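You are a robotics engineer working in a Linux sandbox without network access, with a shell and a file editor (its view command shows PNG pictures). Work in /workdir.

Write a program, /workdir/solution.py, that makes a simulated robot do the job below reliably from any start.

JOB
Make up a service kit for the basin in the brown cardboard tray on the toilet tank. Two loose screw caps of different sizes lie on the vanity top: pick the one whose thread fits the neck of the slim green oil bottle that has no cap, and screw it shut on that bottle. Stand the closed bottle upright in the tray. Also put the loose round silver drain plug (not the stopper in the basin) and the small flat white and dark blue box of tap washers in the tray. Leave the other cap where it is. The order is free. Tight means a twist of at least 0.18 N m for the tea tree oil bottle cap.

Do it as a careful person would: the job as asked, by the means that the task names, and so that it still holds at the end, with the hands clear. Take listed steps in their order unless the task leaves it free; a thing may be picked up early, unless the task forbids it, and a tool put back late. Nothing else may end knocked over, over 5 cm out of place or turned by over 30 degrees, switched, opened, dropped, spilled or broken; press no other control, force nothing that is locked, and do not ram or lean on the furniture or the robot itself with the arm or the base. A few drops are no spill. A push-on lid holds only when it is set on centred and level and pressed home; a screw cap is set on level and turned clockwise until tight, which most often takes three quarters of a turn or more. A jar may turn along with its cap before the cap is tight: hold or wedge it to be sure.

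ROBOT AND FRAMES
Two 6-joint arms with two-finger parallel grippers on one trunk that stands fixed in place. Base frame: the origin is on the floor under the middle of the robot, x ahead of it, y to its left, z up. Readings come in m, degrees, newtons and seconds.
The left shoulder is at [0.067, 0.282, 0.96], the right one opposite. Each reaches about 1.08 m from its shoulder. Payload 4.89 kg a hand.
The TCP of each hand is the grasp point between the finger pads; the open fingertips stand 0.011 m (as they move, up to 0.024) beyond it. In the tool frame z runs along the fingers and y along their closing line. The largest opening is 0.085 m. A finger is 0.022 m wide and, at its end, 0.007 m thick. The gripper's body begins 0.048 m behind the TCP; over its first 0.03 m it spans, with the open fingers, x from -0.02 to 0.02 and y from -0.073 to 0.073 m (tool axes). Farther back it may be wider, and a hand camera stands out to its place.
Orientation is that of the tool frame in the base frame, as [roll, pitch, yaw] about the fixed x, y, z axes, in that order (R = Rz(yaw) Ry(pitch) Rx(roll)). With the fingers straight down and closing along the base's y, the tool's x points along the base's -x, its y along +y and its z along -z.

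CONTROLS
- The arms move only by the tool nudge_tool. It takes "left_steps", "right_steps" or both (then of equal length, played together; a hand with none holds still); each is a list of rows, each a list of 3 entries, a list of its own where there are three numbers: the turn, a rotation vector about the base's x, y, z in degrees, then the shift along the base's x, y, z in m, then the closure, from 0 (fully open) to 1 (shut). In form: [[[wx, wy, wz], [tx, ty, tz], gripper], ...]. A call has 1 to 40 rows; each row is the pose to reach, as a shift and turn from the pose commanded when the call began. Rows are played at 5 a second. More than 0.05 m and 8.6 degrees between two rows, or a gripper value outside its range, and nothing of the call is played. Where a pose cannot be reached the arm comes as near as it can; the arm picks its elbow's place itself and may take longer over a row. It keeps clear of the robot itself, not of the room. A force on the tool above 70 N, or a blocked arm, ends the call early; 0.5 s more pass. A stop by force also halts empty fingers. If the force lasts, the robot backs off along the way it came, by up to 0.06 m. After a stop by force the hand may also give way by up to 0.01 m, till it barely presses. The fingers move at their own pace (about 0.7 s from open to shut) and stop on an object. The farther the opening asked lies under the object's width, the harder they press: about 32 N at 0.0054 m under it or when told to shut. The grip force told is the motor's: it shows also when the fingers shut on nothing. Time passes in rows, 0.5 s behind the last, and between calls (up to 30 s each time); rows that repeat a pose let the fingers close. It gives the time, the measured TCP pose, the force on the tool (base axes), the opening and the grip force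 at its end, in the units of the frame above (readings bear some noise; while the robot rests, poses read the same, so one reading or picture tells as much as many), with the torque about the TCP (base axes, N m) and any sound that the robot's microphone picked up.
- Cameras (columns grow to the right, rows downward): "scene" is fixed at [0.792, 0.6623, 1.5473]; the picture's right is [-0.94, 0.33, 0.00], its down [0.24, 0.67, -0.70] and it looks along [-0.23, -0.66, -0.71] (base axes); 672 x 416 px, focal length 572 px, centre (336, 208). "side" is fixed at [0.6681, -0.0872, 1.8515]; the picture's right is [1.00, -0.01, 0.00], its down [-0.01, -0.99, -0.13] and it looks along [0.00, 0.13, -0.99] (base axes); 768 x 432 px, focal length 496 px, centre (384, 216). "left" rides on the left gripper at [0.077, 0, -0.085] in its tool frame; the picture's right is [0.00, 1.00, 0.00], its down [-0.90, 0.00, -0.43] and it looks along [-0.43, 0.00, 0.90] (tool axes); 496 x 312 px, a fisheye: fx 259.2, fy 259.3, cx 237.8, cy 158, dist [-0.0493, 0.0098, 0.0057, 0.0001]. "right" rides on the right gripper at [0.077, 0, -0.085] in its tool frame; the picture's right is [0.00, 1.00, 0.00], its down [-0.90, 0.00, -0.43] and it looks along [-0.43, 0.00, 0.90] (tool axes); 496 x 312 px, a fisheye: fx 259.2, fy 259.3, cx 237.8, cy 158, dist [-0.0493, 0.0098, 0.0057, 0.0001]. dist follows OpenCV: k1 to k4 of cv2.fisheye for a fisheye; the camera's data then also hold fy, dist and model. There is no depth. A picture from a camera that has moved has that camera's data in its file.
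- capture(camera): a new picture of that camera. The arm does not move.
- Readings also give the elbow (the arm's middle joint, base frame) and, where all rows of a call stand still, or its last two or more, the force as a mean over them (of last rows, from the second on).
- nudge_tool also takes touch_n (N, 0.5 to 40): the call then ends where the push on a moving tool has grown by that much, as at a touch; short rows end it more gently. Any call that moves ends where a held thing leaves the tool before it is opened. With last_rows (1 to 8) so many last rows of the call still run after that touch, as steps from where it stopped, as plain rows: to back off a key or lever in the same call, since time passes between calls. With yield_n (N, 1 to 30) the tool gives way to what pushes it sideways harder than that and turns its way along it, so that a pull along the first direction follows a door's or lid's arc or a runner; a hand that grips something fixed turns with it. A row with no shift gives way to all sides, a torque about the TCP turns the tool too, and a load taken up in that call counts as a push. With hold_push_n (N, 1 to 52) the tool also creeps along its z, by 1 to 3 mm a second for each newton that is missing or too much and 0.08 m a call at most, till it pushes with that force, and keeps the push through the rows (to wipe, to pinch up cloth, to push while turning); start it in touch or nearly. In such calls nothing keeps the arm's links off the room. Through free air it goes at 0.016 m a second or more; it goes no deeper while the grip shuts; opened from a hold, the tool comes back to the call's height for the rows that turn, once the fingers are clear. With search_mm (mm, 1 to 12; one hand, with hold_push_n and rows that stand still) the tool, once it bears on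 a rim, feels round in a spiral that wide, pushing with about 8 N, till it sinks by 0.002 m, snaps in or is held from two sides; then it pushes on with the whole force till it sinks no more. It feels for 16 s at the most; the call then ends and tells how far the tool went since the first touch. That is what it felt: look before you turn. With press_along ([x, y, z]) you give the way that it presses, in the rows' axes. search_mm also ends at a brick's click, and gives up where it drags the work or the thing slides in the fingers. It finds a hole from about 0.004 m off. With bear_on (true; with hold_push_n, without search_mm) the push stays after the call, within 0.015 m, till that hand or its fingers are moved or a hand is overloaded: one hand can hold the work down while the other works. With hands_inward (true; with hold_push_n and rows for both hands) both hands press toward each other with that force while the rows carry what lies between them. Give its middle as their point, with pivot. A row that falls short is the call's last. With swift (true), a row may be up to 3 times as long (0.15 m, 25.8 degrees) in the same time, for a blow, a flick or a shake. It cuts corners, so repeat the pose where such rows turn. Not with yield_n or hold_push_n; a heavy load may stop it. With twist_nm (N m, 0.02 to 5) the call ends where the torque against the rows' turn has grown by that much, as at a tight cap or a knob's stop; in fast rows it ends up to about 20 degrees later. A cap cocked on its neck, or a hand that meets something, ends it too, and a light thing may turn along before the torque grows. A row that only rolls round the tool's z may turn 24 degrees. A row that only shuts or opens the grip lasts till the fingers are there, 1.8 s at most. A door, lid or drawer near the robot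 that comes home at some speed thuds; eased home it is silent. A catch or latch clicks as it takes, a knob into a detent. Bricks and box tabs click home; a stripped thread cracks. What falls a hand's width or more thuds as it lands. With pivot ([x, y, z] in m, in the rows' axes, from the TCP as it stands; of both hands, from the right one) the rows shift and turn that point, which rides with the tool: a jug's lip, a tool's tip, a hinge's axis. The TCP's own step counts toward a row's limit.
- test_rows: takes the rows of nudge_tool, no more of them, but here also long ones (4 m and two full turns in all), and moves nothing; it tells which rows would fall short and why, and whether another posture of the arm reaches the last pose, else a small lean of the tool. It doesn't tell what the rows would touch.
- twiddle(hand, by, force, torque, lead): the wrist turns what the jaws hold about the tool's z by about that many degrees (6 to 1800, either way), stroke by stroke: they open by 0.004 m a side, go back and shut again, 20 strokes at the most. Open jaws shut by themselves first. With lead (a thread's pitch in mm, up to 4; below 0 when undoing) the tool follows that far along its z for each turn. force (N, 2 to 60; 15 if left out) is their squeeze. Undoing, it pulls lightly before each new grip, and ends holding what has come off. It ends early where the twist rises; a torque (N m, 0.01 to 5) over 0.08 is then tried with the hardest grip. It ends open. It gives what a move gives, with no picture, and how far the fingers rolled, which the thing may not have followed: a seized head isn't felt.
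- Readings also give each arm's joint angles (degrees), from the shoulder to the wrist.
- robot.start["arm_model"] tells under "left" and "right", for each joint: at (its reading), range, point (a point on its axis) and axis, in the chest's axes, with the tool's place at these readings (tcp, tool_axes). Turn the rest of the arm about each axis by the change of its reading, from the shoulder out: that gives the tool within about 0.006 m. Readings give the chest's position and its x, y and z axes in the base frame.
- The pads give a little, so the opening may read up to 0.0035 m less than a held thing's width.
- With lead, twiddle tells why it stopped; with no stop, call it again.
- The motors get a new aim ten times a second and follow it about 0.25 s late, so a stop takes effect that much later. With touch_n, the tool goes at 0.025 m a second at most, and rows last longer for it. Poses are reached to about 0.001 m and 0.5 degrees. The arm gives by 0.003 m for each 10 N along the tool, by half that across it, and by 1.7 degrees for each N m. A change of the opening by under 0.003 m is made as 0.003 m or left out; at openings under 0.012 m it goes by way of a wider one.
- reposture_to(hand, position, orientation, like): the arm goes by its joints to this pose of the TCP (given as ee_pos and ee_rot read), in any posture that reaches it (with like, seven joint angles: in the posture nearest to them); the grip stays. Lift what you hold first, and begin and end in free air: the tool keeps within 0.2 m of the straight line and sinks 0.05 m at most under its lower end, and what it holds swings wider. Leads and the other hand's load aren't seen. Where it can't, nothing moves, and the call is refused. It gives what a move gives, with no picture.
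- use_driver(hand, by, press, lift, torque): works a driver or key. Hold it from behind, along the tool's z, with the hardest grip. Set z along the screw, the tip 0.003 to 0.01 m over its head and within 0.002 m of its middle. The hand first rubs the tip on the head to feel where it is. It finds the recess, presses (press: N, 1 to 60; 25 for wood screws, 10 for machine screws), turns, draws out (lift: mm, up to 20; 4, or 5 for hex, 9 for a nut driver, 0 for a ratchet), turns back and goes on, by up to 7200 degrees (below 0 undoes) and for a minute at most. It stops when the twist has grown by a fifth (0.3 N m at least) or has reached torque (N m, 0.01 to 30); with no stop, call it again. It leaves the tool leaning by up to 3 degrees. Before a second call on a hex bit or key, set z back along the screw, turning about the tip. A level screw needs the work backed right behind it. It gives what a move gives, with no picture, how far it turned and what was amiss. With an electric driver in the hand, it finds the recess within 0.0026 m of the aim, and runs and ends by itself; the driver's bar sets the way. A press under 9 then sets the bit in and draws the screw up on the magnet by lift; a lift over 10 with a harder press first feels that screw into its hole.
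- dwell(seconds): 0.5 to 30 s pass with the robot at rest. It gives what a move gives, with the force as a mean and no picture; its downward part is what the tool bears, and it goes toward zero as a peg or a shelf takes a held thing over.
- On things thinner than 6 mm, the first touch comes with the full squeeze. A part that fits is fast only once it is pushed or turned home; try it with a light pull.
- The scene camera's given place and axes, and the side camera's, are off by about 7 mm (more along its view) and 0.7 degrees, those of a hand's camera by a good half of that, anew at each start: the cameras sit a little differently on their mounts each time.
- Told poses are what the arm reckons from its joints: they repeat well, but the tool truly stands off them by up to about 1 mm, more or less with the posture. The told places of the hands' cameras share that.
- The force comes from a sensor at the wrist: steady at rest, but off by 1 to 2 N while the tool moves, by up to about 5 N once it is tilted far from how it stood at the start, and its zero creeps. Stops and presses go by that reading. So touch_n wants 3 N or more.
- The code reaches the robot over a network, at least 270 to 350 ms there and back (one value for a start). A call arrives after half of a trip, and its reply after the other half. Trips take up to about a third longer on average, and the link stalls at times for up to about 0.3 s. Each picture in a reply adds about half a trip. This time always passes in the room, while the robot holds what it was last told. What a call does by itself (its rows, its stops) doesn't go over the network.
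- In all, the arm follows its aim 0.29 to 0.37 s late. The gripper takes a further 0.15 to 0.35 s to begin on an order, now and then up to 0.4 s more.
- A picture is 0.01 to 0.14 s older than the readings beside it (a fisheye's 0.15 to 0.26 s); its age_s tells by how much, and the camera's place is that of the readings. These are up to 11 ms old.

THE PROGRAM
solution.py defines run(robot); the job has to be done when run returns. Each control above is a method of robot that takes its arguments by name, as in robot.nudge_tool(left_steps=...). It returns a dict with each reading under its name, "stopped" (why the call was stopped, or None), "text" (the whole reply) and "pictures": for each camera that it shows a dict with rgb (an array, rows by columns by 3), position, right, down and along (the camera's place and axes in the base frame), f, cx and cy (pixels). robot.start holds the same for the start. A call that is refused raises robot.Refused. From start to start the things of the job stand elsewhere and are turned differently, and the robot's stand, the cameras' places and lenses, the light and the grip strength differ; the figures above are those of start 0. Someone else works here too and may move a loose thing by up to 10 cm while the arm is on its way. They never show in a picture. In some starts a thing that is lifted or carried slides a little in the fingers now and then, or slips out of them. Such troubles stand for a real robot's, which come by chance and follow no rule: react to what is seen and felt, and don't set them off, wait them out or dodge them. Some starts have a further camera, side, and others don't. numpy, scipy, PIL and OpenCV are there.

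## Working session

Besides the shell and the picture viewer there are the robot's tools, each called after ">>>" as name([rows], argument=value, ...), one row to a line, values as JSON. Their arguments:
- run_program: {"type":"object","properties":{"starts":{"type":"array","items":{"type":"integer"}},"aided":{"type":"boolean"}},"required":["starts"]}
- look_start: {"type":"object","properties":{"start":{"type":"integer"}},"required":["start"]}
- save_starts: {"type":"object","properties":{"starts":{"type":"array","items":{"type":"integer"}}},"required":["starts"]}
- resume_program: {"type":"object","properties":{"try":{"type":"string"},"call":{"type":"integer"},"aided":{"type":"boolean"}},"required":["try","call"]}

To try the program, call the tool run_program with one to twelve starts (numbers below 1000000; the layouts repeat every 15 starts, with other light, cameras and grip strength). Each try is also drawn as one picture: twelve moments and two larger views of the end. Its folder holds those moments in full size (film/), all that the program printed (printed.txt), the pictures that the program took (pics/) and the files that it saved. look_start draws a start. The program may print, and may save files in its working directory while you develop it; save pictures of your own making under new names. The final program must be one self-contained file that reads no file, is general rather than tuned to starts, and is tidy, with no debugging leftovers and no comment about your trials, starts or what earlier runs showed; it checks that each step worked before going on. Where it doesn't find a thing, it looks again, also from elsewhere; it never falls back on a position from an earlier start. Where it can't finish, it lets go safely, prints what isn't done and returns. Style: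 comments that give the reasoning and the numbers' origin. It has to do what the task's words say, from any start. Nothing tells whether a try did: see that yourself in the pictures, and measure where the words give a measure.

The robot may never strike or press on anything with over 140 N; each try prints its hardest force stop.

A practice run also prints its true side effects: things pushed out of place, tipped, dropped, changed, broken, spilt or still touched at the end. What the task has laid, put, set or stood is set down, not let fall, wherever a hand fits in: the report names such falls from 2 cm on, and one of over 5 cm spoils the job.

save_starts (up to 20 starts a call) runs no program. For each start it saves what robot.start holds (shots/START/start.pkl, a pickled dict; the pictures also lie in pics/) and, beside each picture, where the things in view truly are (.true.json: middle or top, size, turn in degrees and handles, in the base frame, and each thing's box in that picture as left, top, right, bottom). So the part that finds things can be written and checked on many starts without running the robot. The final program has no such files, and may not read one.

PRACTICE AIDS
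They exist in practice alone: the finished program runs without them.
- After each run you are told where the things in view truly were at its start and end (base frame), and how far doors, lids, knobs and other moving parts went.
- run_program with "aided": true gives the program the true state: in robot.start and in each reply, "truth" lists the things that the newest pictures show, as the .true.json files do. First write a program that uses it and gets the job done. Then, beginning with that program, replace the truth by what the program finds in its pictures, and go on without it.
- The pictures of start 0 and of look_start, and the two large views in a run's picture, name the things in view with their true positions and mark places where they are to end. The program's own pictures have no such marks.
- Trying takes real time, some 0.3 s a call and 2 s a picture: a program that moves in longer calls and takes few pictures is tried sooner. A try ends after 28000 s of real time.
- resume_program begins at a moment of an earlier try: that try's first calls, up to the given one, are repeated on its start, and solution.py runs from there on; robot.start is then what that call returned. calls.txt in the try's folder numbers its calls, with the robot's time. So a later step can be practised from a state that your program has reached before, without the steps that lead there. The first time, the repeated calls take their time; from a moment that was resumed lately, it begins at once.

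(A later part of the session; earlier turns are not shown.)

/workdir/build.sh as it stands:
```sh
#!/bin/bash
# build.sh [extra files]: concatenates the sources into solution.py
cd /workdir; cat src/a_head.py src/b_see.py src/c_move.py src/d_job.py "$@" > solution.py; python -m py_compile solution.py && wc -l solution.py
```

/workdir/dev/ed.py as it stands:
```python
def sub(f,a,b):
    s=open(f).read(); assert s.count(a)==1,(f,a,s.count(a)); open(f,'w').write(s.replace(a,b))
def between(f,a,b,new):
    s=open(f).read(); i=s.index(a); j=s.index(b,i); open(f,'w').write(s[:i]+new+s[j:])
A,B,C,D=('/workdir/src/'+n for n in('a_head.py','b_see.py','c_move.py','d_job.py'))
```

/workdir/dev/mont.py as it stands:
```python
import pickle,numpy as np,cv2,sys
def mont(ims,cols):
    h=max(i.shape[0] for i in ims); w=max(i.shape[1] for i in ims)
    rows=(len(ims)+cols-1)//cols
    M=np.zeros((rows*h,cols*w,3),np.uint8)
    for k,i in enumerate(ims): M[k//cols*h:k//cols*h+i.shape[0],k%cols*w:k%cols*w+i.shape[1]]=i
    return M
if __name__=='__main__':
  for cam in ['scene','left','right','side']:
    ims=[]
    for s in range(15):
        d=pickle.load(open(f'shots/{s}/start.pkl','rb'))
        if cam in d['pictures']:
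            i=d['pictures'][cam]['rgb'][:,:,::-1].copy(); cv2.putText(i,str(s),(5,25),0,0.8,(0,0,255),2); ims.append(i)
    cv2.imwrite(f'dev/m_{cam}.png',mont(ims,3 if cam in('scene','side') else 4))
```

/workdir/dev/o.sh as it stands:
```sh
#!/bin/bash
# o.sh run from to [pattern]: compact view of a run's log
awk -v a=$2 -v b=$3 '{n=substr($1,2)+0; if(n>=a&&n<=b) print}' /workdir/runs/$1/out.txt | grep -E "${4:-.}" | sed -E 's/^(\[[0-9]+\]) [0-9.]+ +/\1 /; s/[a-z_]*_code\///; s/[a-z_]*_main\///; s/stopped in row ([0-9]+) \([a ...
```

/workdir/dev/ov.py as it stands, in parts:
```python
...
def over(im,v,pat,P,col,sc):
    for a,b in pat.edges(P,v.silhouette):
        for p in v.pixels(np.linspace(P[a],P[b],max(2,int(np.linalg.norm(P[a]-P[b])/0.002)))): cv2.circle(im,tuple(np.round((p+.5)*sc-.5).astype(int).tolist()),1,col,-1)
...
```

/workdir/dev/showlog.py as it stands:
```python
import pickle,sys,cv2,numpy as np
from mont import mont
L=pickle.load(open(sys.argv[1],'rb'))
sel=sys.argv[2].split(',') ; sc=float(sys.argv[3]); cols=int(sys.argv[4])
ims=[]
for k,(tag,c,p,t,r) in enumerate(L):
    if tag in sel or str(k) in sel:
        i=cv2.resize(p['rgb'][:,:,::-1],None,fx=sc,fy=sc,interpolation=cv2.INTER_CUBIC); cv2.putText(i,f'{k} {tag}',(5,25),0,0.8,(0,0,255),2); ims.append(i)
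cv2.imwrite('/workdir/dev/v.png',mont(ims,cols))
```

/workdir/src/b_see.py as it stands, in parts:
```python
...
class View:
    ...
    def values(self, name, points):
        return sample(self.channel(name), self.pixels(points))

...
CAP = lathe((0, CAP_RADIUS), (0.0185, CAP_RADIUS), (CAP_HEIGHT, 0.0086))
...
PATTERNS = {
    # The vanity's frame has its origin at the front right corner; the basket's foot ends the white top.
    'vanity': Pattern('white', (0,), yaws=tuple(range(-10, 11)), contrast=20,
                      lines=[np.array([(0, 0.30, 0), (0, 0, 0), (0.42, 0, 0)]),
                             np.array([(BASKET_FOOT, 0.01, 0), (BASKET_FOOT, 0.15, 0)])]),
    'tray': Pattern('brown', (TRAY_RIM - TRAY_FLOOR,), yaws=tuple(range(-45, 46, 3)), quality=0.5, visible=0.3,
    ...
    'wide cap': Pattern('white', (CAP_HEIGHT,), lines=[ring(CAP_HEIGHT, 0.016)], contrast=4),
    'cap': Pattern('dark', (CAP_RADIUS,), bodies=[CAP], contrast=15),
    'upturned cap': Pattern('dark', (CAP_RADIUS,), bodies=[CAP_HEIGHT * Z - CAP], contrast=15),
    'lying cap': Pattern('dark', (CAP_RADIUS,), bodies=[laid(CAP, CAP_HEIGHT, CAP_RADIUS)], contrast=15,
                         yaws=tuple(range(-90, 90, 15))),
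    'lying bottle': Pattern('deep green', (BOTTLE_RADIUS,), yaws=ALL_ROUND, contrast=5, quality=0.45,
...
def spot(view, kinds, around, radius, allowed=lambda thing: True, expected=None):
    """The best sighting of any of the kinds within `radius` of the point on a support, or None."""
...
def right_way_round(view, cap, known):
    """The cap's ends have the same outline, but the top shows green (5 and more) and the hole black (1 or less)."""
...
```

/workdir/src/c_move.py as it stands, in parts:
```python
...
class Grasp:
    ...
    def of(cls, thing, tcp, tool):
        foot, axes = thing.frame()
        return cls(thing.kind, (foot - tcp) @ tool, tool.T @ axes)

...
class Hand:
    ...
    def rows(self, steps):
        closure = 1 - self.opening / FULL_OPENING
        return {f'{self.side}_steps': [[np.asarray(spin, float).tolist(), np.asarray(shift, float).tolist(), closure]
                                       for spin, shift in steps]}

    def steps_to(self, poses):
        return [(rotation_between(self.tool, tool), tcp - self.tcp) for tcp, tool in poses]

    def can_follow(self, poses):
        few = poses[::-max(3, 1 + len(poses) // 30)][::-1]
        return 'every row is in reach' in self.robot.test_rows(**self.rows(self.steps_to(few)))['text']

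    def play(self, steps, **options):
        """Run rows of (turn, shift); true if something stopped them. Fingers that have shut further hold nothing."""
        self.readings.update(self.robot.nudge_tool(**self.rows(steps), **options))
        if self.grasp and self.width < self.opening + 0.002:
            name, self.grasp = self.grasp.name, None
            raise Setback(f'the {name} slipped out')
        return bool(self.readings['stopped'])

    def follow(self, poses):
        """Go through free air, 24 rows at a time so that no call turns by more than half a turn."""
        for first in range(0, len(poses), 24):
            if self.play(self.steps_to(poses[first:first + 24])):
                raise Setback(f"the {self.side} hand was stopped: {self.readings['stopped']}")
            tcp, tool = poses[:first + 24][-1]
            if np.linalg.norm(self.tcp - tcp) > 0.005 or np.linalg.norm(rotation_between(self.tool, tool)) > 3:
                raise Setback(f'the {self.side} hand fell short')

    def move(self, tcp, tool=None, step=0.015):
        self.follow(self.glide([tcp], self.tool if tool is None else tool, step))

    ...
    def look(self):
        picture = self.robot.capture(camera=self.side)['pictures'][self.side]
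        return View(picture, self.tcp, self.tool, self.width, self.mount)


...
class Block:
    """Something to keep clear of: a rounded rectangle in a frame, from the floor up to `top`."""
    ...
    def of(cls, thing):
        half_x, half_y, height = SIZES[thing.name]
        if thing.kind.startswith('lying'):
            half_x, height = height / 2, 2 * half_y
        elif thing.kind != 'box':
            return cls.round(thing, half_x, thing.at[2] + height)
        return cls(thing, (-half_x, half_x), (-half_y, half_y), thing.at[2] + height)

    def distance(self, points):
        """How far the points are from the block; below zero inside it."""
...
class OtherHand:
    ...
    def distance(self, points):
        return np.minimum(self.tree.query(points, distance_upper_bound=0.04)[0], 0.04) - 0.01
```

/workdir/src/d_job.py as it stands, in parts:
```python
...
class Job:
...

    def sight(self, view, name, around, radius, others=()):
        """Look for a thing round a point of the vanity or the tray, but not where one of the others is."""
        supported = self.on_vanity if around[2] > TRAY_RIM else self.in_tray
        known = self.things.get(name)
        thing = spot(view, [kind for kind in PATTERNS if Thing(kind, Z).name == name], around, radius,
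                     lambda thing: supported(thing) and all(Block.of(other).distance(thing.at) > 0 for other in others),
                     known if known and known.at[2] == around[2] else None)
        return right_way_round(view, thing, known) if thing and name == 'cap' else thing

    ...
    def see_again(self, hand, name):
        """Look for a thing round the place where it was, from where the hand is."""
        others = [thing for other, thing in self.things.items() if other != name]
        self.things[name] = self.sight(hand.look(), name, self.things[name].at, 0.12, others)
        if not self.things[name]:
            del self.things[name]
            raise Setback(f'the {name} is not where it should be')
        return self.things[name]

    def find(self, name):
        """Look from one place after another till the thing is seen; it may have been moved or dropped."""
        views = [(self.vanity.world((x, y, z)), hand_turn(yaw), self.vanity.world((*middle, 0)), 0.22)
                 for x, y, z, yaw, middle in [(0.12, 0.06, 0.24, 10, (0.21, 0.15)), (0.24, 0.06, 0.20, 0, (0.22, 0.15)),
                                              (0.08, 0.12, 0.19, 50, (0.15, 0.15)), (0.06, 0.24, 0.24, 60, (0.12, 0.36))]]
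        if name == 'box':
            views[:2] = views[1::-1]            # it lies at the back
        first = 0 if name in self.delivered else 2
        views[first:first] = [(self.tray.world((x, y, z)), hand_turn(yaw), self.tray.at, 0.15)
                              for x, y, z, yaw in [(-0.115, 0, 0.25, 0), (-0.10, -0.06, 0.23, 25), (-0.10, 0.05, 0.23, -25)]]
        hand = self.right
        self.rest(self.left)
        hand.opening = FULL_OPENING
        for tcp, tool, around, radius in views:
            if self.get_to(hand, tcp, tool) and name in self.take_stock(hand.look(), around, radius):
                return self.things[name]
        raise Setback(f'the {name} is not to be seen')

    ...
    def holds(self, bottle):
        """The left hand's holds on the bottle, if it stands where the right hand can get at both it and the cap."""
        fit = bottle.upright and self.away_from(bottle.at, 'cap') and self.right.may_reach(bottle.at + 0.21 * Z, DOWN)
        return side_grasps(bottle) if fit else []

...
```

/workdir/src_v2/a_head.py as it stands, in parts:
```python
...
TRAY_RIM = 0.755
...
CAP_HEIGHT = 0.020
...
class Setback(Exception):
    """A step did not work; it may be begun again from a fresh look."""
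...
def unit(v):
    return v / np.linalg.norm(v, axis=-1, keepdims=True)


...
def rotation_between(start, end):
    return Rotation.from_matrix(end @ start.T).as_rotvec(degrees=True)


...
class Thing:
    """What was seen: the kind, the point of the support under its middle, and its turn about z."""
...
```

>>> run_program(starts=[4,12,7,13,8,3], aided=true)

```text
start 4: the program ran to its end; ended at 145 s after 150 calls; force stops 0; side effects: none; picture: runs/022_start4/film.png
truly, at the start (base frame, m): tea tree oil bottle middle [0.508, 0.13, 0.794], turned -90.0 degrees; plug middle [0.636, 0.107, 0.793], turned -164.0 degrees; bulb tray top [0.875, -0.25, 0.723], turned -90.0 degrees; tap washer box middle [0.765, 0.13, 0.792], turned -90.0 degrees; mouthwash bottle cap middle [0.46, 0.19, 0.79], turned -90.0 degrees; nail remover bottle cap middle [0.856, 0.131, 0.906], turned -90.0 degrees; soap dispenser pump middle [0.919, 0.308, 0.925], slid to -0.0 (shut 0.0, open 0.014); body mist can cap middle [0.926, 0.205, 1.011], turned -110.0 degrees; body mist can button middle [0.926, 0.205, 1.011], slid to -0.0 (shut 0.0, open 0.003); face wash tube middle [0.863, 0.192, 0.869], turned -98.0 degrees; serum bottle cap middle [0.887, 0.128, 0.947], turned -90.0 degrees; body mist can cap middle [0.928, 0.162, 1.006], turned -110.0 degrees; body mist can button middle [0.928, 0.162, 1.009], slid to -0.0 (shut 0.0, open 0.003); tea tree oil bottle cap middle [0.48, 0.1, 0.79], turned -90.0 degrees; basin cold tap middle [0.882, 0.422, 0.847], turned to 0.0 degrees (shut 0.0, open 80.0); nail remover bottle middle [0.856, 0.131, 0.847], turned -90.0 degrees
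truly, at the end (base frame, m): tea tree oil bottle middle [0.508, 0.13, 0.794], turned -90.0 degrees; plug middle [0.876, -0.338, 0.737], turned 166.0 degrees; bulb tray top [0.875, -0.25, 0.723], turned -90.0 degrees; tap washer box middle [0.878, -0.173, 0.736], turned -90.0 degrees; mouthwash bottle cap middle [0.46, 0.19, 0.79], turned -90.0 degrees; lotion bottle middle [0.543, 0.804, 0.877], turned 125.0 degrees; deodorant stick cap middle [0.493, 0.842, 0.939], turned -40.0 degrees; tea tree oil bottle cap middle [0.48, 0.1, 0.79], turned -90.0 degrees; deodorant stick cap middle [0.529, 0.866, 0.945], turned -28.0 degrees; deodorant stick middle [0.493, 0.842, 0.868], turned -40.0 degrees; basin stopper middle [0.675, 0.49, 0.66], slid to 0.0 (shut 0.0, open 0.01); argan oil bottle cap middle [0.866, 0.042, 0.941], turned -90.0 degrees; basin cold tap middle [0.882, 0.422, 0.847], turned to 0.0 degrees (shut 0.0, open 80.0); deodorant stick middle [0.529, 0.866, 0.871], turned -28.0 degrees; toiletry caddy middle [0.615, 0.834, 0.852], turned -93.0 degrees; basin hot tap middle [0.882, 0.558, 0.847], turned to 0.0 degrees (shut 0.0, open 80.0)
truly, parts that move: soap dispenser pump slides from 0 (shut) to 14 (open) mm: -0 at the start, -0 to -0 on the way, -0 at the end; body mist can button slides from 0 (shut) to 3 (open) mm: -0 at the start, -0 to -0 on the way, -0 at the end; basin cold tap turns from 0 (shut) to 80 (open) degrees: 0 at the start, 0 to 0 on the way, 0 at the end; basin stopper slides from 0 (shut) to 10 (open) mm: 0 at the start, 0 to 0 on the way, 0 at the end; basin hot tap turns from 0 (shut) to 80 (open) degrees: 0 at the start, 0 to 0 on the way, 0 at the end; right tip-out tray turns from 0 (shut) to 42 (open) degrees: -0 at the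 start, -0 to -0 on the way, -0 at the end; pop-up drain rod slides from 0 (shut) to 30 (open) mm: -0 at the start, -0 to -0 on the way, -0 at the end; flush lever turns from 0 (shut) to 35 (open) degrees: -0 at the start, -0 to -0 on the way, -0 at the end
[70] Setback: there is no room for the left hand.
[82] Setback: there is no room for the left hand.
[94] Setback: there is no room for the left hand.
[106] Setback: there is no room for the left hand.
[118] Setback: there is no room for the left hand.
[130] Setback: there is no room for the left hand.
[142] Setback: there is no room for the left hand.
[150] Not done: the cap is not tight on the bottle.
[150] The plug is in the tray.
[150] Not done: the closed bottle is not in the tray.
[150] The box is in the tray.

start 12: the program ran to its end; ended at 142 s after 129 calls; force stops 0; side effects: none; picture: runs/022_start12/film.png
truly, at the start (base frame, m): tea tree oil bottle middle [0.458, 0.23, 0.794], turned -90.0 degrees; plug middle [0.605, 0.22, 0.793], turned -137.0 degrees; bulb tray top [0.825, -0.15, 0.723], turned -90.0 degrees; tap washer box middle [0.715, 0.23, 0.792], turned -90.0 degrees; body mist can cap middle [0.876, 0.305, 1.011], turned -110.0 degrees; body mist can button middle [0.876, 0.305, 1.011], slid to -0.0 (shut 0.0, open 0.003); nail remover bottle cap middle [0.806, 0.231, 0.906], turned -90.0 degrees; serum bottle cap middle [0.837, 0.228, 0.947], turned -90.0 degrees; body mist can cap middle [0.878, 0.262, 1.006], turned -110.0 degrees; body mist can button middle [0.878, 0.262, 1.009], slid to -0.0 (shut 0.0, open 0.003); face wash tube middle [0.813, 0.292, 0.869], turned -98.0 degrees; soap dispenser pump middle [0.869, 0.408, 0.925], slid to -0.0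 (shut 0.0, open 0.014); hair oil bottle cap middle [0.883, 0.21, 0.999], turned -105.0 degrees; argan oil bottle cap middle [0.816, 0.142, 0.941], turned -90.0 degrees; nail remover bottle middle [0.806, 0.231, 0.847], turned -90.0 degrees; body mist can middle [0.876, 0.305, 0.893], turned -110.0 degrees
truly, at the end (base frame, m): tea tree oil bottle middle [0.458, 0.23, 0.794], turned -90.0 degrees; plug middle [0.827, -0.236, 0.737], turned -180.0 degrees; bulb tray top [0.825, -0.15, 0.723], turned -90.0 degrees; tap washer box middle [0.828, -0.07, 0.736], turned -90.0 degrees; mouthwash bottle cap middle [0.41, 0.29, 0.79], turned -90.0 degrees; tea tree oil bottle cap middle [0.43, 0.2, 0.79], turned -90.0 degrees; basin cold tap middle [0.832, 0.522, 0.847], turned to 0.0 degrees (shut 0.0, open 80.0); soap dispenser pump middle [0.869, 0.408, 0.925], slid to -0.0 (shut 0.0, open 0.014); face wash tube middle [0.813, 0.292, 0.869], turned -98.0 degrees; body mist can cap middle [0.876, 0.305, 1.011], turned -110.0 degrees; nail remover bottle cap middle [0.806, 0.231, 0.906], turned -90.0 degrees; body mist can button middle [0.876, 0.305, 1.011], slid to -0.0 (shut 0.0, open 0.003); right tip-out tray middle [0.407, 0.389, 0.649], turned to -0.0 degrees (shut 0.0, open 42.0); pop-up drain rod middle [0.858, 0.59, 0.864], slid to -0.0 (shut 0.0, open 0.03); serum bottle cap middle [0.837, 0.228, 0.947], turned -90.0 degrees; basin stopper middle [0.625, 0.59, 0.66], slid to 0.0 (shut 0.0, open 0.01)
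truly, parts that move: body mist can button slides from 0 (shut) to 3 (open) mm: -0 at the start, -0 to -0 on the way, -0 at the end; soap dispenser pump slides from 0 (shut) to 14 (open) mm: -0 at the start, -0 to -0 on the way, -0 at the end; basin cold tap turns from 0 (shut) to 80 (open) degrees: 0 at the start, 0 to 0 on the way, 0 at the end; pop-up drain rod slides from 0 (shut) to 30 (open) mm: -0 at the start, -0 to -0 on the way, -0 at the end; flush lever turns from 0 (shut) to 35 (open) degrees: -0 at the start, -0 to -0 on the way, -0 at the end; face wash tube flip lid turns from 0 (shut) to 150 (open) degrees: -0 at the start, -0 to -0 on the way, -0 at the end; basin stopper slides from 0 (shut) to 10 (open) mm: 0 at the start, 0 to 0 on the way, 0 at the end; basin hot tap turns from 0 (shut) to 80 (open) degrees: 0 at the start, 0 to 0 on the way, 0 at the end
[73] Setback: there is no room for the left hand.
[81] Setback: there is no room for the left hand.
[89] Setback: there is no room for the left hand.
[97] Setback: there is no room for the left hand.
[105] Setback: there is no room for the left hand.
[113] Setback: there is no room for the left hand.
[121] Setback: there is no room for the left hand.
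[129] Not done: the cap is not tight on the bottle.
[129] The plug is in the tray.
[129] Not done: the closed bottle is not in the tray.
[129] The box is in the tray.

start 7: the program ran to its end; ended at 152 s after 131 calls; force stops 0; side effects: none; picture: runs/022_start7/film.png
truly, at the start (base frame, m): tea tree oil bottle middle [0.508, 0.18, 0.794], turned -90.0 degrees; plug middle [0.577, 0.253, 0.793], turned -75.0 degrees; bulb tray top [0.875, -0.2, 0.723], turned -90.0 degrees; tap washer box middle [0.765, 0.18, 0.792], turned -90.0 degrees; mouthwash bottle cap middle [0.46, 0.24, 0.79], turned -90.0 degrees; tea tree oil bottle cap middle [0.48, 0.15, 0.79], turned -90.0 degrees; nail remover bottle cap middle [0.856, 0.181, 0.906], turned -90.0 degrees; face wash tube middle [0.863, 0.242, 0.869], turned -98.0 degrees; soap dispenser pump middle [0.919, 0.358, 0.925], slid to -0.0 (shut 0.0, open 0.014); serum bottle cap middle [0.887, 0.178, 0.947], turned -90.0 degrees; nail remover bottle middle [0.856, 0.181, 0.847], turned -90.0 degrees; body mist can cap middle [0.926, 0.255, 1.011], turned -110.0 degrees; basin cold tap middle [0.882, 0.472, 0.847], turned to 0.0 degrees (shut 0.0, open 80.0); body mist can middle [0.926, 0.255, 0.893], turned -110.0 degrees; serum bottle middle [0.887, 0.178, 0.87], turned -90.0 degrees; body mist can button middle [0.928, 0.212, 1.009], slid to -0.0 (shut 0.0, open 0.003)
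truly, at the end (base frame, m): tea tree oil bottle middle [0.508, 0.18, 0.794], turned -90.0 degrees; plug middle [0.877, -0.29, 0.737], turned -107.0 degrees; bulb tray top [0.875, -0.2, 0.723], turned -90.0 degrees; tap washer box middle [0.877, -0.124, 0.736], turned -90.0 degrees; mouthwash bottle cap middle [0.46, 0.24, 0.79], turned -90.0 degrees; eye wash bottle cap middle [0.605, 0.836, 0.961], turned -90.0 degrees; lotion bottle cap middle [0.543, 0.854, 0.965], turned 125.0 degrees; toothbrush middle [0.465, 0.837, 0.874], turned -166.0 degrees; tea tree oil bottle cap middle [0.48, 0.15, 0.79], turned -90.0 degrees; hair oil bottle cap middle [0.588, 0.869, 0.963], turned -90.0 degrees; right tip-out tray middle [0.457, 0.339, 0.649], turned to -0.0 degrees (shut 0.0, open 42.0); eye wash bottle middle [0.605, 0.836, 0.875], turned -90.0 degrees; lotion bottle middle [0.543, 0.854, 0.877], turned 125.0 degrees; basin cold tap middle [0.882, 0.472, 0.847], turned to 0.0 degrees (shut 0.0, open 80.0); basin stopper middle [0.675, 0.54, 0.66], slid to 0.0 (shut 0.0, open 0.01); deodorant stick cap middle [0.493, 0.892, 0.939], turned -40.0 degrees
truly, parts that move: soap dispenser pump slides from 0 (shut) to 14 (open) mm: -0 at the start, -0 to -0 on the way, -0 at the end; basin cold tap turns from 0 (shut) to 80 (open) degrees: 0 at the start, 0 to 0 on the way, 0 at the end; body mist can button slides from 0 (shut) to 3 (open) mm: -0 at the start, -0 to -0 on the way, -0 at the end; right tip-out tray turns from 0 (shut) to 42 (open) degrees: -0 at the start, -0 to -0 on the way, -0 at the end; basin stopper slides from 0 (shut) to 10 (open) mm: 0 at the start, 0 to 0 on the way, 0 at the end; flush lever turns from 0 (shut) to 35 (open) degrees: -0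 at the start, -0 to -0 on the way, -0 at the end; face wash tube flip lid turns from 0 (shut) to 150 (open) degrees: -0 at the start, -0 to -0 on the way, -0 at the end
[75] Setback: there is no room for the left hand.
[83] Setback: there is no room for the left hand.
[91] Setback: there is no room for the left hand.
[99] Setback: there is no room for the left hand.
[107] Setback: there is no room for the left hand.
[115] Setback: there is no room for the left hand.
[123] Setback: there is no room for the left hand.
[131] Not done: the cap is not tight on the bottle.
[131] The plug is in the tray.
[131] Not done: the closed bottle is not in the tray.
[131] The box is in the tray.

start 13: the program ran to its end; ended at 173 s after 140 calls; force stops 0; side effects: none; picture: runs/022_start13/film.png
truly, at the start (base frame, m): tea tree oil bottle middle [0.508, 0.18, 0.794], turned -90.0 degrees; plug middle [0.639, 0.16, 0.793], turned -63.0 degrees; bulb tray top [0.875, -0.2, 0.723], turned -90.0 degrees; tap washer box middle [0.748, 0.227, 0.792], turned -65.0 degrees; mouthwash bottle cap middle [0.46, 0.24, 0.79], turned -90.0 degrees; tea tree oil bottle cap middle [0.48, 0.15, 0.79], turned -90.0 degrees; nail remover bottle cap middle [0.856, 0.181, 0.906], turned -90.0 degrees; serum bottle cap middle [0.887, 0.178, 0.947], turned -90.0 degrees; bulb tray middle [0.875, -0.2, 0.737], turned -90.0 degrees; body mist can cap middle [0.926, 0.255, 1.011], turned -110.0 degrees; body mist can button middle [0.926, 0.255, 1.011], slid to -0.0 (shut 0.0, open 0.003); argan oil bottle cap middle [0.866, 0.092, 0.941], turned -90.0 degrees; body mist can cap middle [0.928, 0.212, 1.006], turned -110.0 degrees; body mist can button middle [0.928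, 0.212, 1.009], slid to -0.0 (shut 0.0, open 0.003); face wash tube middle [0.863, 0.242, 0.869], turned -98.0 degrees; nail remover bottle middle [0.856, 0.181, 0.847], turned -90.0 degrees
truly, at the end (base frame, m): tea tree oil bottle middle [0.508, 0.18, 0.794], turned -90.0 degrees; plug middle [0.876, -0.288, 0.737], turned -90.0 degrees; bulb tray top [0.875, -0.2, 0.723], turned -90.0 degrees; tap washer box middle [0.876, -0.121, 0.736], turned -90.0 degrees; mouthwash bottle cap middle [0.46, 0.24, 0.79], turned -90.0 degrees; tea tree oil bottle cap middle [0.48, 0.15, 0.79], turned -90.0 degrees; right tip-out tray middle [0.457, 0.339, 0.649], turned to -0.0 degrees (shut 0.0, open 42.0); lotion bottle middle [0.543, 0.854, 0.877], turned 125.0 degrees; basin cold tap middle [0.882, 0.472, 0.847], turned to 0.0 degrees (shut 0.0, open 80.0); basin stopper middle [0.675, 0.54, 0.66], slid to 0.0 (shut 0.0, open 0.01)
truly, parts that move: body mist can button slides from 0 (shut) to 3 (open) mm: -0 at the start, -0 to -0 on the way, -0 at the end; flush lever turns from 0 (shut) to 35 (open) degrees: -0 at the start, -0 to -0 on the way, -0 at the end; right tip-out tray turns from 0 (shut) to 42 (open) degrees: -0 at the start, -0 to -0 on the way, -0 at the end; basin cold tap turns from 0 (shut) to 80 (open) degrees: 0 at the start, 0 to 0 on the way, 0 at the end; basin stopper slides from 0 (shut) to 10 (open) mm: 0 at the start, 0 to 0 on the way, 0 at the end
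[52] Setback: the box slipped out.
[84] Setback: there is no room for the left hand.
[92] Setback: there is no room for the left hand.
[100] Setback: there is no room for the left hand.
[108] Setback: there is no room for the left hand.
[116] Setback: there is no room for the left hand.
[124] Setback: there is no room for the left hand.
[132] Setback: there is no room for the left hand.
[140] Not done: the cap is not tight on the bottle.
[140] The plug is in the tray.
[140] Not done: the closed bottle is not in the tray.
[140] The box is in the tray.

start 8: the program ran to its end; ended at 150 s after 124 calls; force stops 0; side effects: none; picture: runs/022_start8/film.png
truly, at the start (base frame, m): tea tree oil bottle middle [0.458, 0.18, 0.794], turned -90.0 degrees; plug middle [0.509, 0.26, 0.793], turned -84.0 degrees; bulb tray top [0.825, -0.2, 0.723], turned -90.0 degrees; tap washer box middle [0.627, 0.156, 0.792], turned -108.0 degrees; soap dispenser pump middle [0.868, 0.358, 0.925], slid to -0.0 (shut 0.0, open 0.014); basin cold tap middle [0.832, 0.472, 0.847], turned to 0.0 degrees (shut 0.0, open 80.0); body mist can cap middle [0.876, 0.255, 1.011], turned -110.0 degrees; body mist can button middle [0.876, 0.255, 1.011], slid to -0.0 (shut 0.0, open 0.003); pop-up drain rod middle [0.858, 0.54, 0.864], slid to -0.0 (shut 0.0, open 0.03); body mist can cap middle [0.878, 0.212, 1.006], turned -110.0 degrees; body mist can button middle [0.878, 0.212, 1.009], slid to -0.0 (shut 0.0, open 0.003); basin hot tap middle [0.832, 0.608, 0.847], turned to 0.0 degrees (shut 0.0, open 80.0); face wash tube middle [0.813, 0.242, 0.869], turned -98.0 degrees; nail remover bottle cap middle [0.806, 0.181, 0.906], turned -90.0 degrees; serum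 bottle cap middle [0.837, 0.179, 0.947], turned -90.0 degrees; soap dispenser middle [0.872, 0.348, 0.841], turned -160.0 degrees
truly, at the end (base frame, m): tea tree oil bottle middle [0.458, 0.18, 0.794], turned -90.0 degrees; plug middle [0.825, -0.285, 0.737], turned -131.0 degrees; bulb tray top [0.825, -0.2, 0.723], turned -90.0 degrees; tap washer box middle [0.827, -0.12, 0.736], turned -91.0 degrees; mouthwash bottle cap middle [0.41, 0.24, 0.79], turned -90.0 degrees; basin cold tap middle [0.832, 0.472, 0.847], turned to 0.0 degrees (shut 0.0, open 80.0); lotion bottle cap middle [0.493, 0.854, 0.965], turned 125.0 degrees; soap dispenser pump middle [0.868, 0.358, 0.925], slid to -0.0 (shut 0.0, open 0.014); pop-up drain rod middle [0.858, 0.54, 0.864], slid to -0.0 (shut 0.0, open 0.03); basin hot tap middle [0.832, 0.608, 0.847], turned to 0.0 degrees (shut 0.0, open 80.0); basin stopper middle [0.625, 0.54, 0.66], slid to 0.0 (shut 0.0, open 0.01); tea tree oil bottle cap middle [0.43, 0.15, 0.79], turned -90.0 degrees; lotion bottle middle [0.493, 0.854, 0.877], turned 125.0 degrees; argan oil bottle cap middle [0.816, 0.092, 0.941], turned -90.0 degrees; right tip-out tray middle [0.407, 0.339, 0.649], turned to -0.0 degrees (shut 0.0, open 42.0); face wash tube middle [0.813, 0.242, 0.869], turned -98.0 degrees
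truly, parts that move: soap dispenser pump slides from 0 (shut) to 14 (open) mm: -0 at the start, -0 to -0 on the way, -0 at the end; basin cold tap turns from 0 (shut) to 80 (open) degrees: 0 at the start, 0 to 0 on the way, 0 at the end; body mist can button slides from 0 (shut) to 3 (open) mm: -0 at the start, -0 to -0 on the way, -0 at the end; pop-up drain rod slides from 0 (shut) to 30 (open) mm: -0 at the start, -0 to -0 on the way, -0 at the end; basin hot tap turns from 0 (shut) to 80 (open) degrees: 0 at the start, 0 to 0 on the way, 0 at the end; flush lever turns from 0 (shut) to 35 (open) degrees: -0 at the start, -0 to -0 on the way, -0 at the end; basin stopper slides from 0 (shut) to 10 (open) mm: 0 at the start, 0 to 0 on the way, 0 at the end; face wash tube flip lid turns from 0 (shut) to 150 (open) degrees: -0 at the start, -0 to -0 on the way, -0 at the end
[60] Setback: the cap is not where it should be.
[76] Setback: there is no room for the left hand.
[84] Setback: there is no room for the left hand.
[92] Setback: there is no room for the left hand.
[100] Setback: there is no room for the left hand.
[108] Setback: there is no room for the left hand.
[116] Setback: there is no room for the left hand.
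[124] Not done: the cap is not tight on the bottle.
[124] The plug is in the tray.
[124] Not done: the closed bottle is not in the tray.
[124] The box is in the tray.

start 3: the program ran to its end; ended at 286 s after 166 calls; force stops 0; side effects: none; picture: runs/022_start3/film.png
truly, at the start (base frame, m): tea tree oil bottle middle [0.508, 0.18, 0.794], turned -90.0 degrees; plug middle [0.652, 0.206, 0.793], turned -93.0 degrees; bulb tray top [0.875, -0.2, 0.723], turned -90.0 degrees; tap washer box middle [0.758, 0.139, 0.792], turned -120.0 degrees; soap dispenser pump middle [0.919, 0.358, 0.925], slid to -0.0 (shut 0.0, open 0.014); nail remover bottle cap middle [0.856, 0.181, 0.906], turned -90.0 degrees; body mist can cap middle [0.926, 0.255, 1.011], turned -110.0 degrees; body mist can button middle [0.926, 0.255, 1.011], slid to -0.0 (shut 0.0, open 0.003); face wash tube middle [0.863, 0.242, 0.869], turned -98.0 degrees; serum bottle cap middle [0.887, 0.178, 0.947], turned -90.0 degrees; mouthwash bottle cap middle [0.46, 0.24, 0.79], turned -90.0 degrees; body mist can cap middle [0.928, 0.212, 1.006], turned -110.0 degrees; body mist can button middle [0.928, 0.212, 1.009], slid to -0.0 (shut 0.0, open 0.003); basin cold tap middle [0.882, 0.472, 0.847], turned to 0.0 degrees (shut 0.0, open 80.0); argan oil bottle cap middle [0.866, 0.092, 0.941], turned -90.0 degrees; nail remover bottle middle [0.856, 0.181, 0.847], turned -90.0 degrees
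truly, at the end (base frame, m): tea tree oil bottle middle [0.858, -0.206, 0.796], turned 170.0 degrees; plug middle [0.877, -0.287, 0.737], turned -131.0 degrees; bulb tray top [0.875, -0.2, 0.723], turned -90.0 degrees; tap washer box middle [0.877, -0.119, 0.736], turned -90.0 degrees; mouthwash bottle cap middle [0.46, 0.24, 0.79], turned -90.0 degrees; tea tree oil bottle cap middle [0.858, -0.206, 0.864], turned -118.0 degrees; right tip-out tray middle [0.457, 0.339, 0.649], turned to -0.0 degrees (shut 0.0, open 42.0); basin cold tap middle [0.882, 0.472, 0.847], turned to 0.0 degrees (shut 0.0, open 80.0); basin stopper middle [0.675, 0.54, 0.66], slid to 0.0 (shut 0.0, open 0.01)
truly, parts that move: soap dispenser pump slides from 0 (shut) to 14 (open) mm: -0 at the start, -0 to -0 on the way, -0 at the end; body mist can button slides from 0 (shut) to 3 (open) mm: -0 at the start, -0 to -0 on the way, -0 at the end; basin cold tap turns from 0 (shut) to 80 (open) degrees: 0 at the start, 0 to 0 on the way, 0 at the end; flush lever turns from 0 (shut) to 35 (open) degrees: -0 at the start, -0 to -0 on the way, -0 at the end; basin stopper slides from 0 (shut) to 10 (open) mm: 0 at the start, 0 to 0 on the way, 0 at the end; face wash tube flip lid turns from 0 (shut) to 150 (open) degrees: -0 at the start, -0 to -0 on the way, -0 at the end; right tip-out tray turns from 0 (shut) to 42 (open) degrees: -0 at the start, -0 to -0 on the way, -0 at the end
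[166] The plug is in the tray.
[166] The closed bottle is in the tray.
[166] The box is in the tray.
```

```bash
cd /workdir; W=260 dev/o.sh 022_start12 60 82 | head -30; grep -h "mount" runs/022*/out.txt | cut -c1-70; W=200 dev/o.sh 022_start8 54 66 'spot|PRINT|pic'
```

```text
[60] r set_down/release/set_jaws n1  p[0.8278,-0.0733,0.746] r[179.8,-18.0,89.9] w0.0777 F[1.2,-1.4,0.9] Tz0.08 j100.7 
[61] r set_down/release n4  p[0.8277,-0.0873,0.7888] r[179.8,-18.0,89.9] w0.0777 F[-0.4,-0.2,0.0] Tz-0.02 j99.7 
[62] pic#16 right set_down/see_again
[62] spot box: box [0.8287,-0.0712,0.723] -0 q[0.96,1.0] err[0.7,-1.2]
[64] r ottle/stand_bottle/rest/get_to n17  p[0.5192,-0.1997,1.0507] r[-179.9,0.2,-179.8] w0.0777 F[0.2,-0.8,0.1] Tz0.0 j10.2 
[65] l tle/stand_bottle/take/set_jaws n1  p[0.4993,0.4697,1.0501] r[-179.9,0.2,-180.0] w0.0465 F[-0.2,0.3,0.3] Tz0.0 j-24.2 
[66] test left hand would fall short: row 11 (row 11: joint 6 at its end (1 is at the shoulder); short by 0.003 m and 12.0 degrees; another posture of the arm reaches the
[67] test left hand would fall short: row 11 (row 11: joint 6 at its end (1 is at the shoulder); short by 0.003 m and 12.0 degrees; another posture of the arm reaches the
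[68] test left hand would fall short: row 11 (row 11: joint 6 at its end (1 is at the shoulder); short by 0.002 m and 12.0 degrees; another posture of the arm reaches the
[69] test left hand would fall short: row 11 (row 11: joint 6 at its end (1 is at the shoulder); short by 0.002 m and 12.0 degrees; another posture of the arm reaches the
[70] test left hand would fall short: row 11 (row 11: joint 6 at its end (1 is at the shoulder); short by 0.002 m and 12.0 degrees; another posture of the arm reaches the
[71] test left hand would fall short: row 11 (row 11: joint 6 at its end (1 is at the shoulder); short by 0.003 m and 12.0 degrees; another posture of the arm reaches the
[72] test left hand would fall short: row 11 (row 11: joint 6 at its end (1 is at the shoulder); short by 0.002 m and 12.0 degrees; another posture of the arm reaches the
[73] test left hand would fall short: row 11 (row 11: joint 6 at its end (1 is at the shoulder); short by 0.002 m and 12.0 degrees; another posture of the arm reaches the
[73] PRINT Setback: there is no room for the left hand.
[74] test left hand would fall short: row 11 (row 11: joint 6 at its end (1 is at the shoulder); short by 0.003 m and 12.0 degrees; another posture of the arm reaches the
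[75] test left hand would fall short: row 11 (row 11: joint 6 at its end (1 is at the shoulder); short by 0.003 m and 12.0 degrees; another posture of the arm reaches the
[76] test left hand would fall short: row 11 (row 11: joint 6 at its end (1 is at the shoulder); short by 0.002 m and 12.0 degrees; another posture of the arm reaches the
[77] test left hand would fall short: row 11 (row 11: joint 6 at its end (1 is at the shoulder); short by 0.002 m and 12.0 degrees; another posture of the arm reaches the
[78] test left hand would fall short: row 11 (row 11: joint 6 at its end (1 is at the shoulder); short by 0.002 m and 12.0 degrees; another posture of the arm reaches the
[79] test left hand would fall short: row 11 (row 11: joint 6 at its end (1 is at the shoulder); short by 0.003 m and 12.0 degrees; another posture of the arm reaches the
[80] test left hand would fall short: row 11 (row 11: joint 6 at its end (1 is at the shoulder); short by 0.002 m and 12.0 degrees; another posture of the arm reaches the
[81] test left hand would fall short: row 11 (row 11: joint 6 at its end (1 is at the shoulder); short by 0.002 m and 12.0 degrees; another posture of the arm reaches the
[81] PRINT Setback: there is no room for the left hand.
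[82] test left hand would fall short: row 11 (row 11: joint 6 at its end (1 is at the shoulder); short by 0.003 m and 12.0 degrees; another posture of the arm reaches the
[6] 9.2    mount [-1.3, 3.1, 7.6] q0.92
[14] 21.8    mount [3.4, 2.5, -5.9] q0.92
[6] 10.3    mount [-0.5, -3.0, -9.9] q0.97
[14] 23.2    mount [3.3, 1.3, -0.2] q0.95
[6] 9.1    mount [3.3, -2.8, -3.6] q0.96
[14] 21.7    mount [2.0, 4.0, -2.4] q0.94
[111] 205.9 r screw_cap/roll_to n37 ['hold_push_n', 'twist_nm'] p[0.56
[6] 9.5    mount [5.8, -0.5, -5.4] q0.97
[14] 22.8    mount [-0.9, -0.4, 4.1] q0.97
[6] 9.2    mount [-3.8, 2.2, -4.4] q0.96
[14] 22.3    mount [-2.1, 0.0, 4.9] q0.94
[6] 8.5    mount [-4.6, -0.1, 4.4] q0.95
[14] 21.0    mount [-4.1, 3.1, 0.2] q0.96
[57] pic#14 right set_down/see_again
[57] spot box: box [0.8282,-0.1203,0.723] -1 q[0.99,1.0] err[1.2,-0.3]
[60] pic#15 right ready_cap/is_free/see_again
[60] spot cap: None
[60] PRINT Setback: the cap is not where it should be.
[65] pic#16 right ready_cap/is_free/find
[65] spot lying bottle: lying bottle [0.4574,0.182,0.78] 180 q[0.84,1.0] err[-0.6,2.0]
[65] spot wide cap: wide cap [0.4091,0.2421,0.78] -0 q[0.98,1.0] err[-0.9,2.1]
[65] spot cap: cap [0.429,0.152,0.78] -0 q[1.0,1.0] err[-1.0,2.0]
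```

```bash
cd /workdir; W=200 dev/o.sh 022_start8 1 60 'spot (cap|wide|lying)|pic#15|is_free'; W=200 dev/o.sh 022_start13 46 72 'spot (box)|PRINT| r '; cd dev; python showlog.py ../runs/022_start8/log.pkl 5,10,15 1.3 3
```

```text
[19] spot lying bottle: lying bottle [0.4572,0.1819,0.78] 179 q[0.85,1.0] err[-0.8,1.9]
[19] spot wide cap: wide cap [0.4092,0.2429,0.78] 0 q[1.0,1.0] err[-0.8,2.9]
[19] spot cap: cap [0.4292,0.152,0.78] -0 q[1.0,1.0] err[-0.8,2.0]
[40] spot lying bottle: None
[40] spot wide cap: None
[40] spot cap: lying cap [0.5264,0.1855,0.78] -1 q[0.62,1.0] err[96.4,35.5]
[59] r y_cap/is_free/<genexpr>/get_to n19  p[0.5263,0.1857,0.8693] r[179.7,0.3,179.8] w0.0772 F[-0.3,-0.3,0.6] Tz-0.03 j42.4 
[60] pic#15 right ready_cap/is_free/see_again
[60] spot cap: None
[46] r take/approach/get_to n12  p[0.7497,0.2074,0.8491] r[173.7,-17.6,117.1] w0.0773 F[-0.8,0.4,0.8] Tz0.04 j94.5 
[47] spot box: box [0.7483,0.2269,0.78] 25 q[0.99,1.0] err[0.3,-0.1]
[48] r take n1  p[0.7498,0.2106,0.841] r[173.7,-17.6,117.2] w0.0773 F[-0.7,0.3,1.0] Tz0.02 j94.7 
[49] r take/feel n8 ['touch_n'] p[0.7493,0.2224,0.8055] r[173.7,-17.6,117.2] w0.0773 F[-0.7,-0.2,0.9] Tz0.04 j95.4 
[51] r take/set_jaws n1  p[0.7497,0.2222,0.806] r[174.0,-18.0,117.1] w0.0651 F[-0.8,-0.1,0.8] Tz0.01 j95.3 
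[52] r lift n4  p[0.7498,0.2223,0.836] r[174.0,-18.0,117.1] w0.0605 F[-0.7,0.3,0.1] Tz0.02 j95.3 STOP4 the held thing left the tool
[52] PRINT Setback: the box slipped out.
[54] r let_go/rest/get_to n22  p[0.5194,-0.2002,1.0496] r[179.9,0.1,-179.9] w0.0605 F[0.0,0.2,-0.2] Tz0.02 j10.2 
[56] r find/get_to n16  p[0.6432,0.1591,0.9808] r[-179.9,0.0,180.0] w0.0853 F[-0.3,-0.3,0.3] Tz0.02 j35.4 
[57] spot box: box [0.7524,0.2294,0.78] 26 q[0.99,0.94] err[0.4,0.4]
[58] r take/set_jaws n1  p[0.6432,0.1591,0.9805] r[-180.0,0.0,180.0] w0.0773 F[-0.4,-0.5,0.4] Tz0.02 j35.4 
[60] r take/approach/get_to n12  p[0.7502,0.2219,0.8491] r[173.9,-18.0,117.5] w0.0773 F[-0.8,-0.4,0.5] Tz0.0 j94.8 
[61] spot box: box [0.753,0.2284,0.78] 26 q[0.99,1.0] err[1.0,-0.6]
[62] r take n1  p[0.7497,0.2232,0.8408] r[173.8,-18.0,118.0] w0.0773 F[-0.6,-0.4,0.7] Tz0.01 j94.4 
[63] r take/feel n8 ['touch_n'] p[0.7485,0.2344,0.8062] r[173.8,-18.0,118.0] w0.0773 F[-0.8,0.0,0.9] Tz0.01 j95.1 
[65] r take/set_jaws n1  p[0.7485,0.2343,0.8065] r[173.7,-18.0,118.1] w0.0651 F[-0.8,0.2,1.1] Tz-0.01 j95.1 
[66] r lift n4  p[0.7487,0.2342,0.836] r[173.7,-18.0,118.0] w0.0651 F[-0.6,0.1,-0.2] Tz0.04 j95.0 
[68] r bring/approach/get_to n19  p[0.8746,-0.1146,0.7794] r[173.4,-17.8,92.0] w0.0651 F[-0.4,0.4,0.1] Tz0.03 j97.2 
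[70] r set_down/feel n12 ['touch_n'] p[0.8754,-0.1145,0.75] r[173.5,-17.8,91.8] w0.0651 F[-0.6,0.1,1.4] Tz0.03 j97.4 STOP8 touch
[71] r set_down/release/set_jaws n1  p[0.8754,-0.1145,0.75] r[173.5,-17.8,91.8] w0.0769 F[-0.5,0.3,0.4] Tz0.05 j97.4 
[72] r set_down/release n4  p[0.8697,-0.1282,0.7923] r[173.5,-17.8,91.8] w0.0769 F[-0.7,0.4,-0.4] Tz0.01 j96.5 
```

View /workdir/dev/v.png

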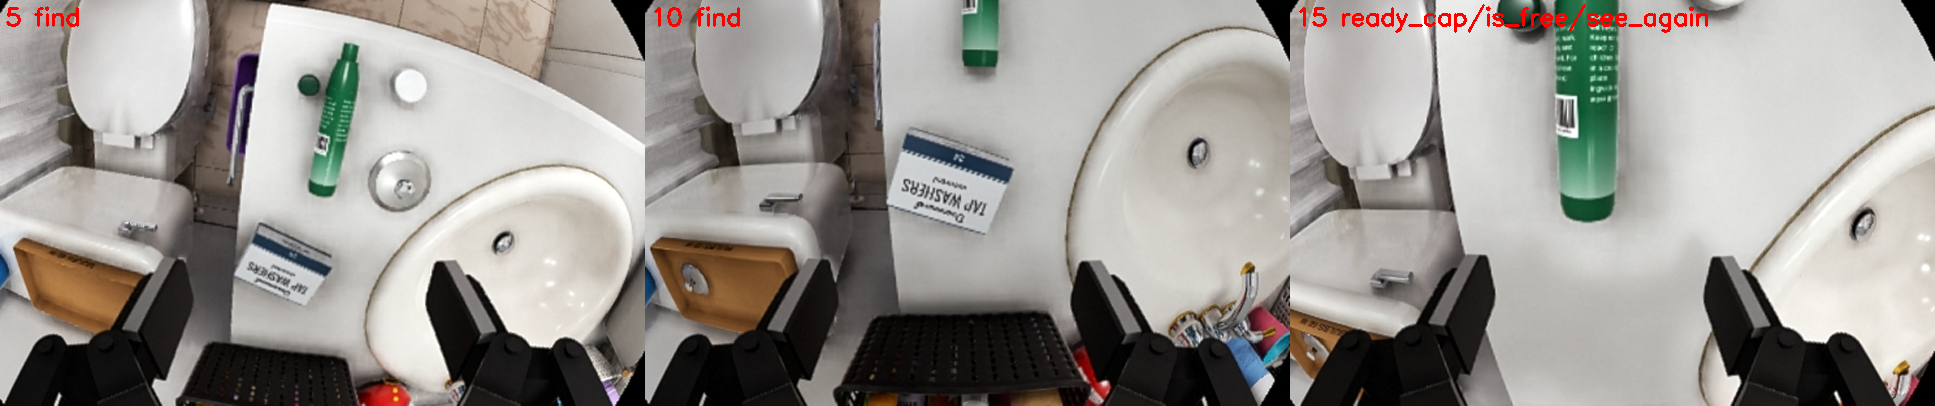

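```bash
cd /workdir/dev; python - <<'E'
from ed import *
between(C,"    def steps_to(","    def can_follow(",'''    def steps_to(self, poses):
        """Turns and shifts from here. Past half a turn the rotation vector has to grow on, not flip over."""
        steps, spin = [], 0 * Z
        for tcp, tool in poses:
            short = rotation_between(self.tool, tool)
            long = short - 360 * unit(short + 1e-9)
            spin = long if np.linalg.norm(long - spin) < np.linalg.norm(short - spin) else short
            steps.append((spin, tcp - self.tcp))
        return steps

''')
sub(C,"""        few = poses[::-max(3, 1 + len(poses) // 30)][::-1]
        return 'every row is in reach' in self.robot.test_rows(**self.rows(self.steps_to(few)))['text']""",
"""        few = self.steps_to(poses)[::-max(3, 1 + len(poses) // 30)][::-1]
        return 'every row is in reach' in self.robot.test_rows(**self.rows(few))['text']""")
between(C,"    def follow(","    def move(",'''    def follow(self, poses):
        """Go through free air, 30 rows at a time."""
        for first in range(0, len(poses), 30):
            part = poses[first:first + 30]
            if self.play(self.steps_to(part)):
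                raise Setback(f"the {self.side} hand was stopped: {self.readings['stopped']}")
            tcp, tool = part[-1]
            if np.linalg.norm(self.tcp - tcp) > 0.005 or np.linalg.norm(rotation_between(self.tool, tool)) > 3:
                raise Setback(f'the {self.side} hand fell short')

''')
between(D,"    def sight(","    def find(",'''    def sight(self, view, name, around, radius):
        """Look for a thing round a point of the vanity or the tray, but not where another is known to be."""
        supported = self.on_vanity if around[2] > TRAY_RIM else self.in_tray
        known = self.things.get(name)
        taken = [Block.of(thing) for thing in self.things.values() if thing is not known]
        thing = spot(view, [kind for kind in PATTERNS if Thing(kind, Z).name == name], around, radius,
                     lambda thing: supported(thing) and all(block.distance(thing.at) > 0.003 for block in taken),
                     known if known and known.at[2] == around[2] else None)
        return right_way_round(view, thing, known) if thing and name == 'cap' else thing

    def take_stock(self, view, around, radius):
        """Note all the things that the view shows round a point, and return their names."""
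        seen = set()
        for name in self.loose:
            known = self.things.get(name)
            thing = None if name in self.delivered and around[2] > TRAY_RIM else self.sight(view, name, around, radius)
            if thing:
                seen.add(name)
                # From afar a cap looks the same whichever way up: what was seen close by still holds.
                if not (name == 'cap' and known and np.linalg.norm(known.at - thing.at) < 0.006):
                    self.things[name] = thing
        return seen

    def see_again(self, hand, name):
        """Look for a thing round the place where it was, from where the hand is."""
        thing = self.sight(hand.look(), name, self.things[name].at, 0.12)
        if not thing:
            del self.things[name]
            raise Setback(f'the {name} is not where it should be')
        self.things[name] = thing
        return thing

''')
sub(D,"""                return self.things[name]
        raise Setback(f'the {name} is not to be seen')""","""                return self.things[name]
        # Something may have been taken for another thing, or be noted where it no longer is: begin afresh.
        self.things = {other: thing for other, thing in self.things.items() if other in self.delivered - {name}}
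        self.delivered.discard(name)
        raise Setback(f'the {name} is not to be seen')""")
sub(B,"bodies=[CAP], contrast=15)","bodies=[CAP], contrast=15, quality=0.7)")
sub(B,"bodies=[CAP_HEIGHT * Z - CAP], contrast=15)","bodies=[CAP_HEIGHT * Z - CAP], contrast=15, quality=0.7)")
sub(B,"contrast=15,\n                         yaws=tuple(range(-90, 90, 15)))","contrast=15,\n                         quality=0.7, yaws=tuple(range(-90, 90, 15)))")
E
cd ..; ./build.sh dev/tail.py; grep -h "spot cap" runs/0{17,20,21,22}*/out.txt | grep -v None | sed -E 's/.*q\[([0-9.]+).*err(.*)/\1 \2/' | sort | head -12
```

```text
1497 solution.py
0.62 [96.4, 35.5]
0.71 [96.0, 34.2]
0.79 [-0.1, -0.7]
0.81 [0.5, -0.8]
0.82 [0.2, 0.1]
0.93 [0.4, 0.5]
0.95 [-1.5, -0.1]
0.96 [0.7, 0.2]
0.98 [-0.6, -0.2]
0.98 [-1.4, -0.0]
1.0 [-0.0, -0.0]
1.0 [-0.1, -0.4]
```

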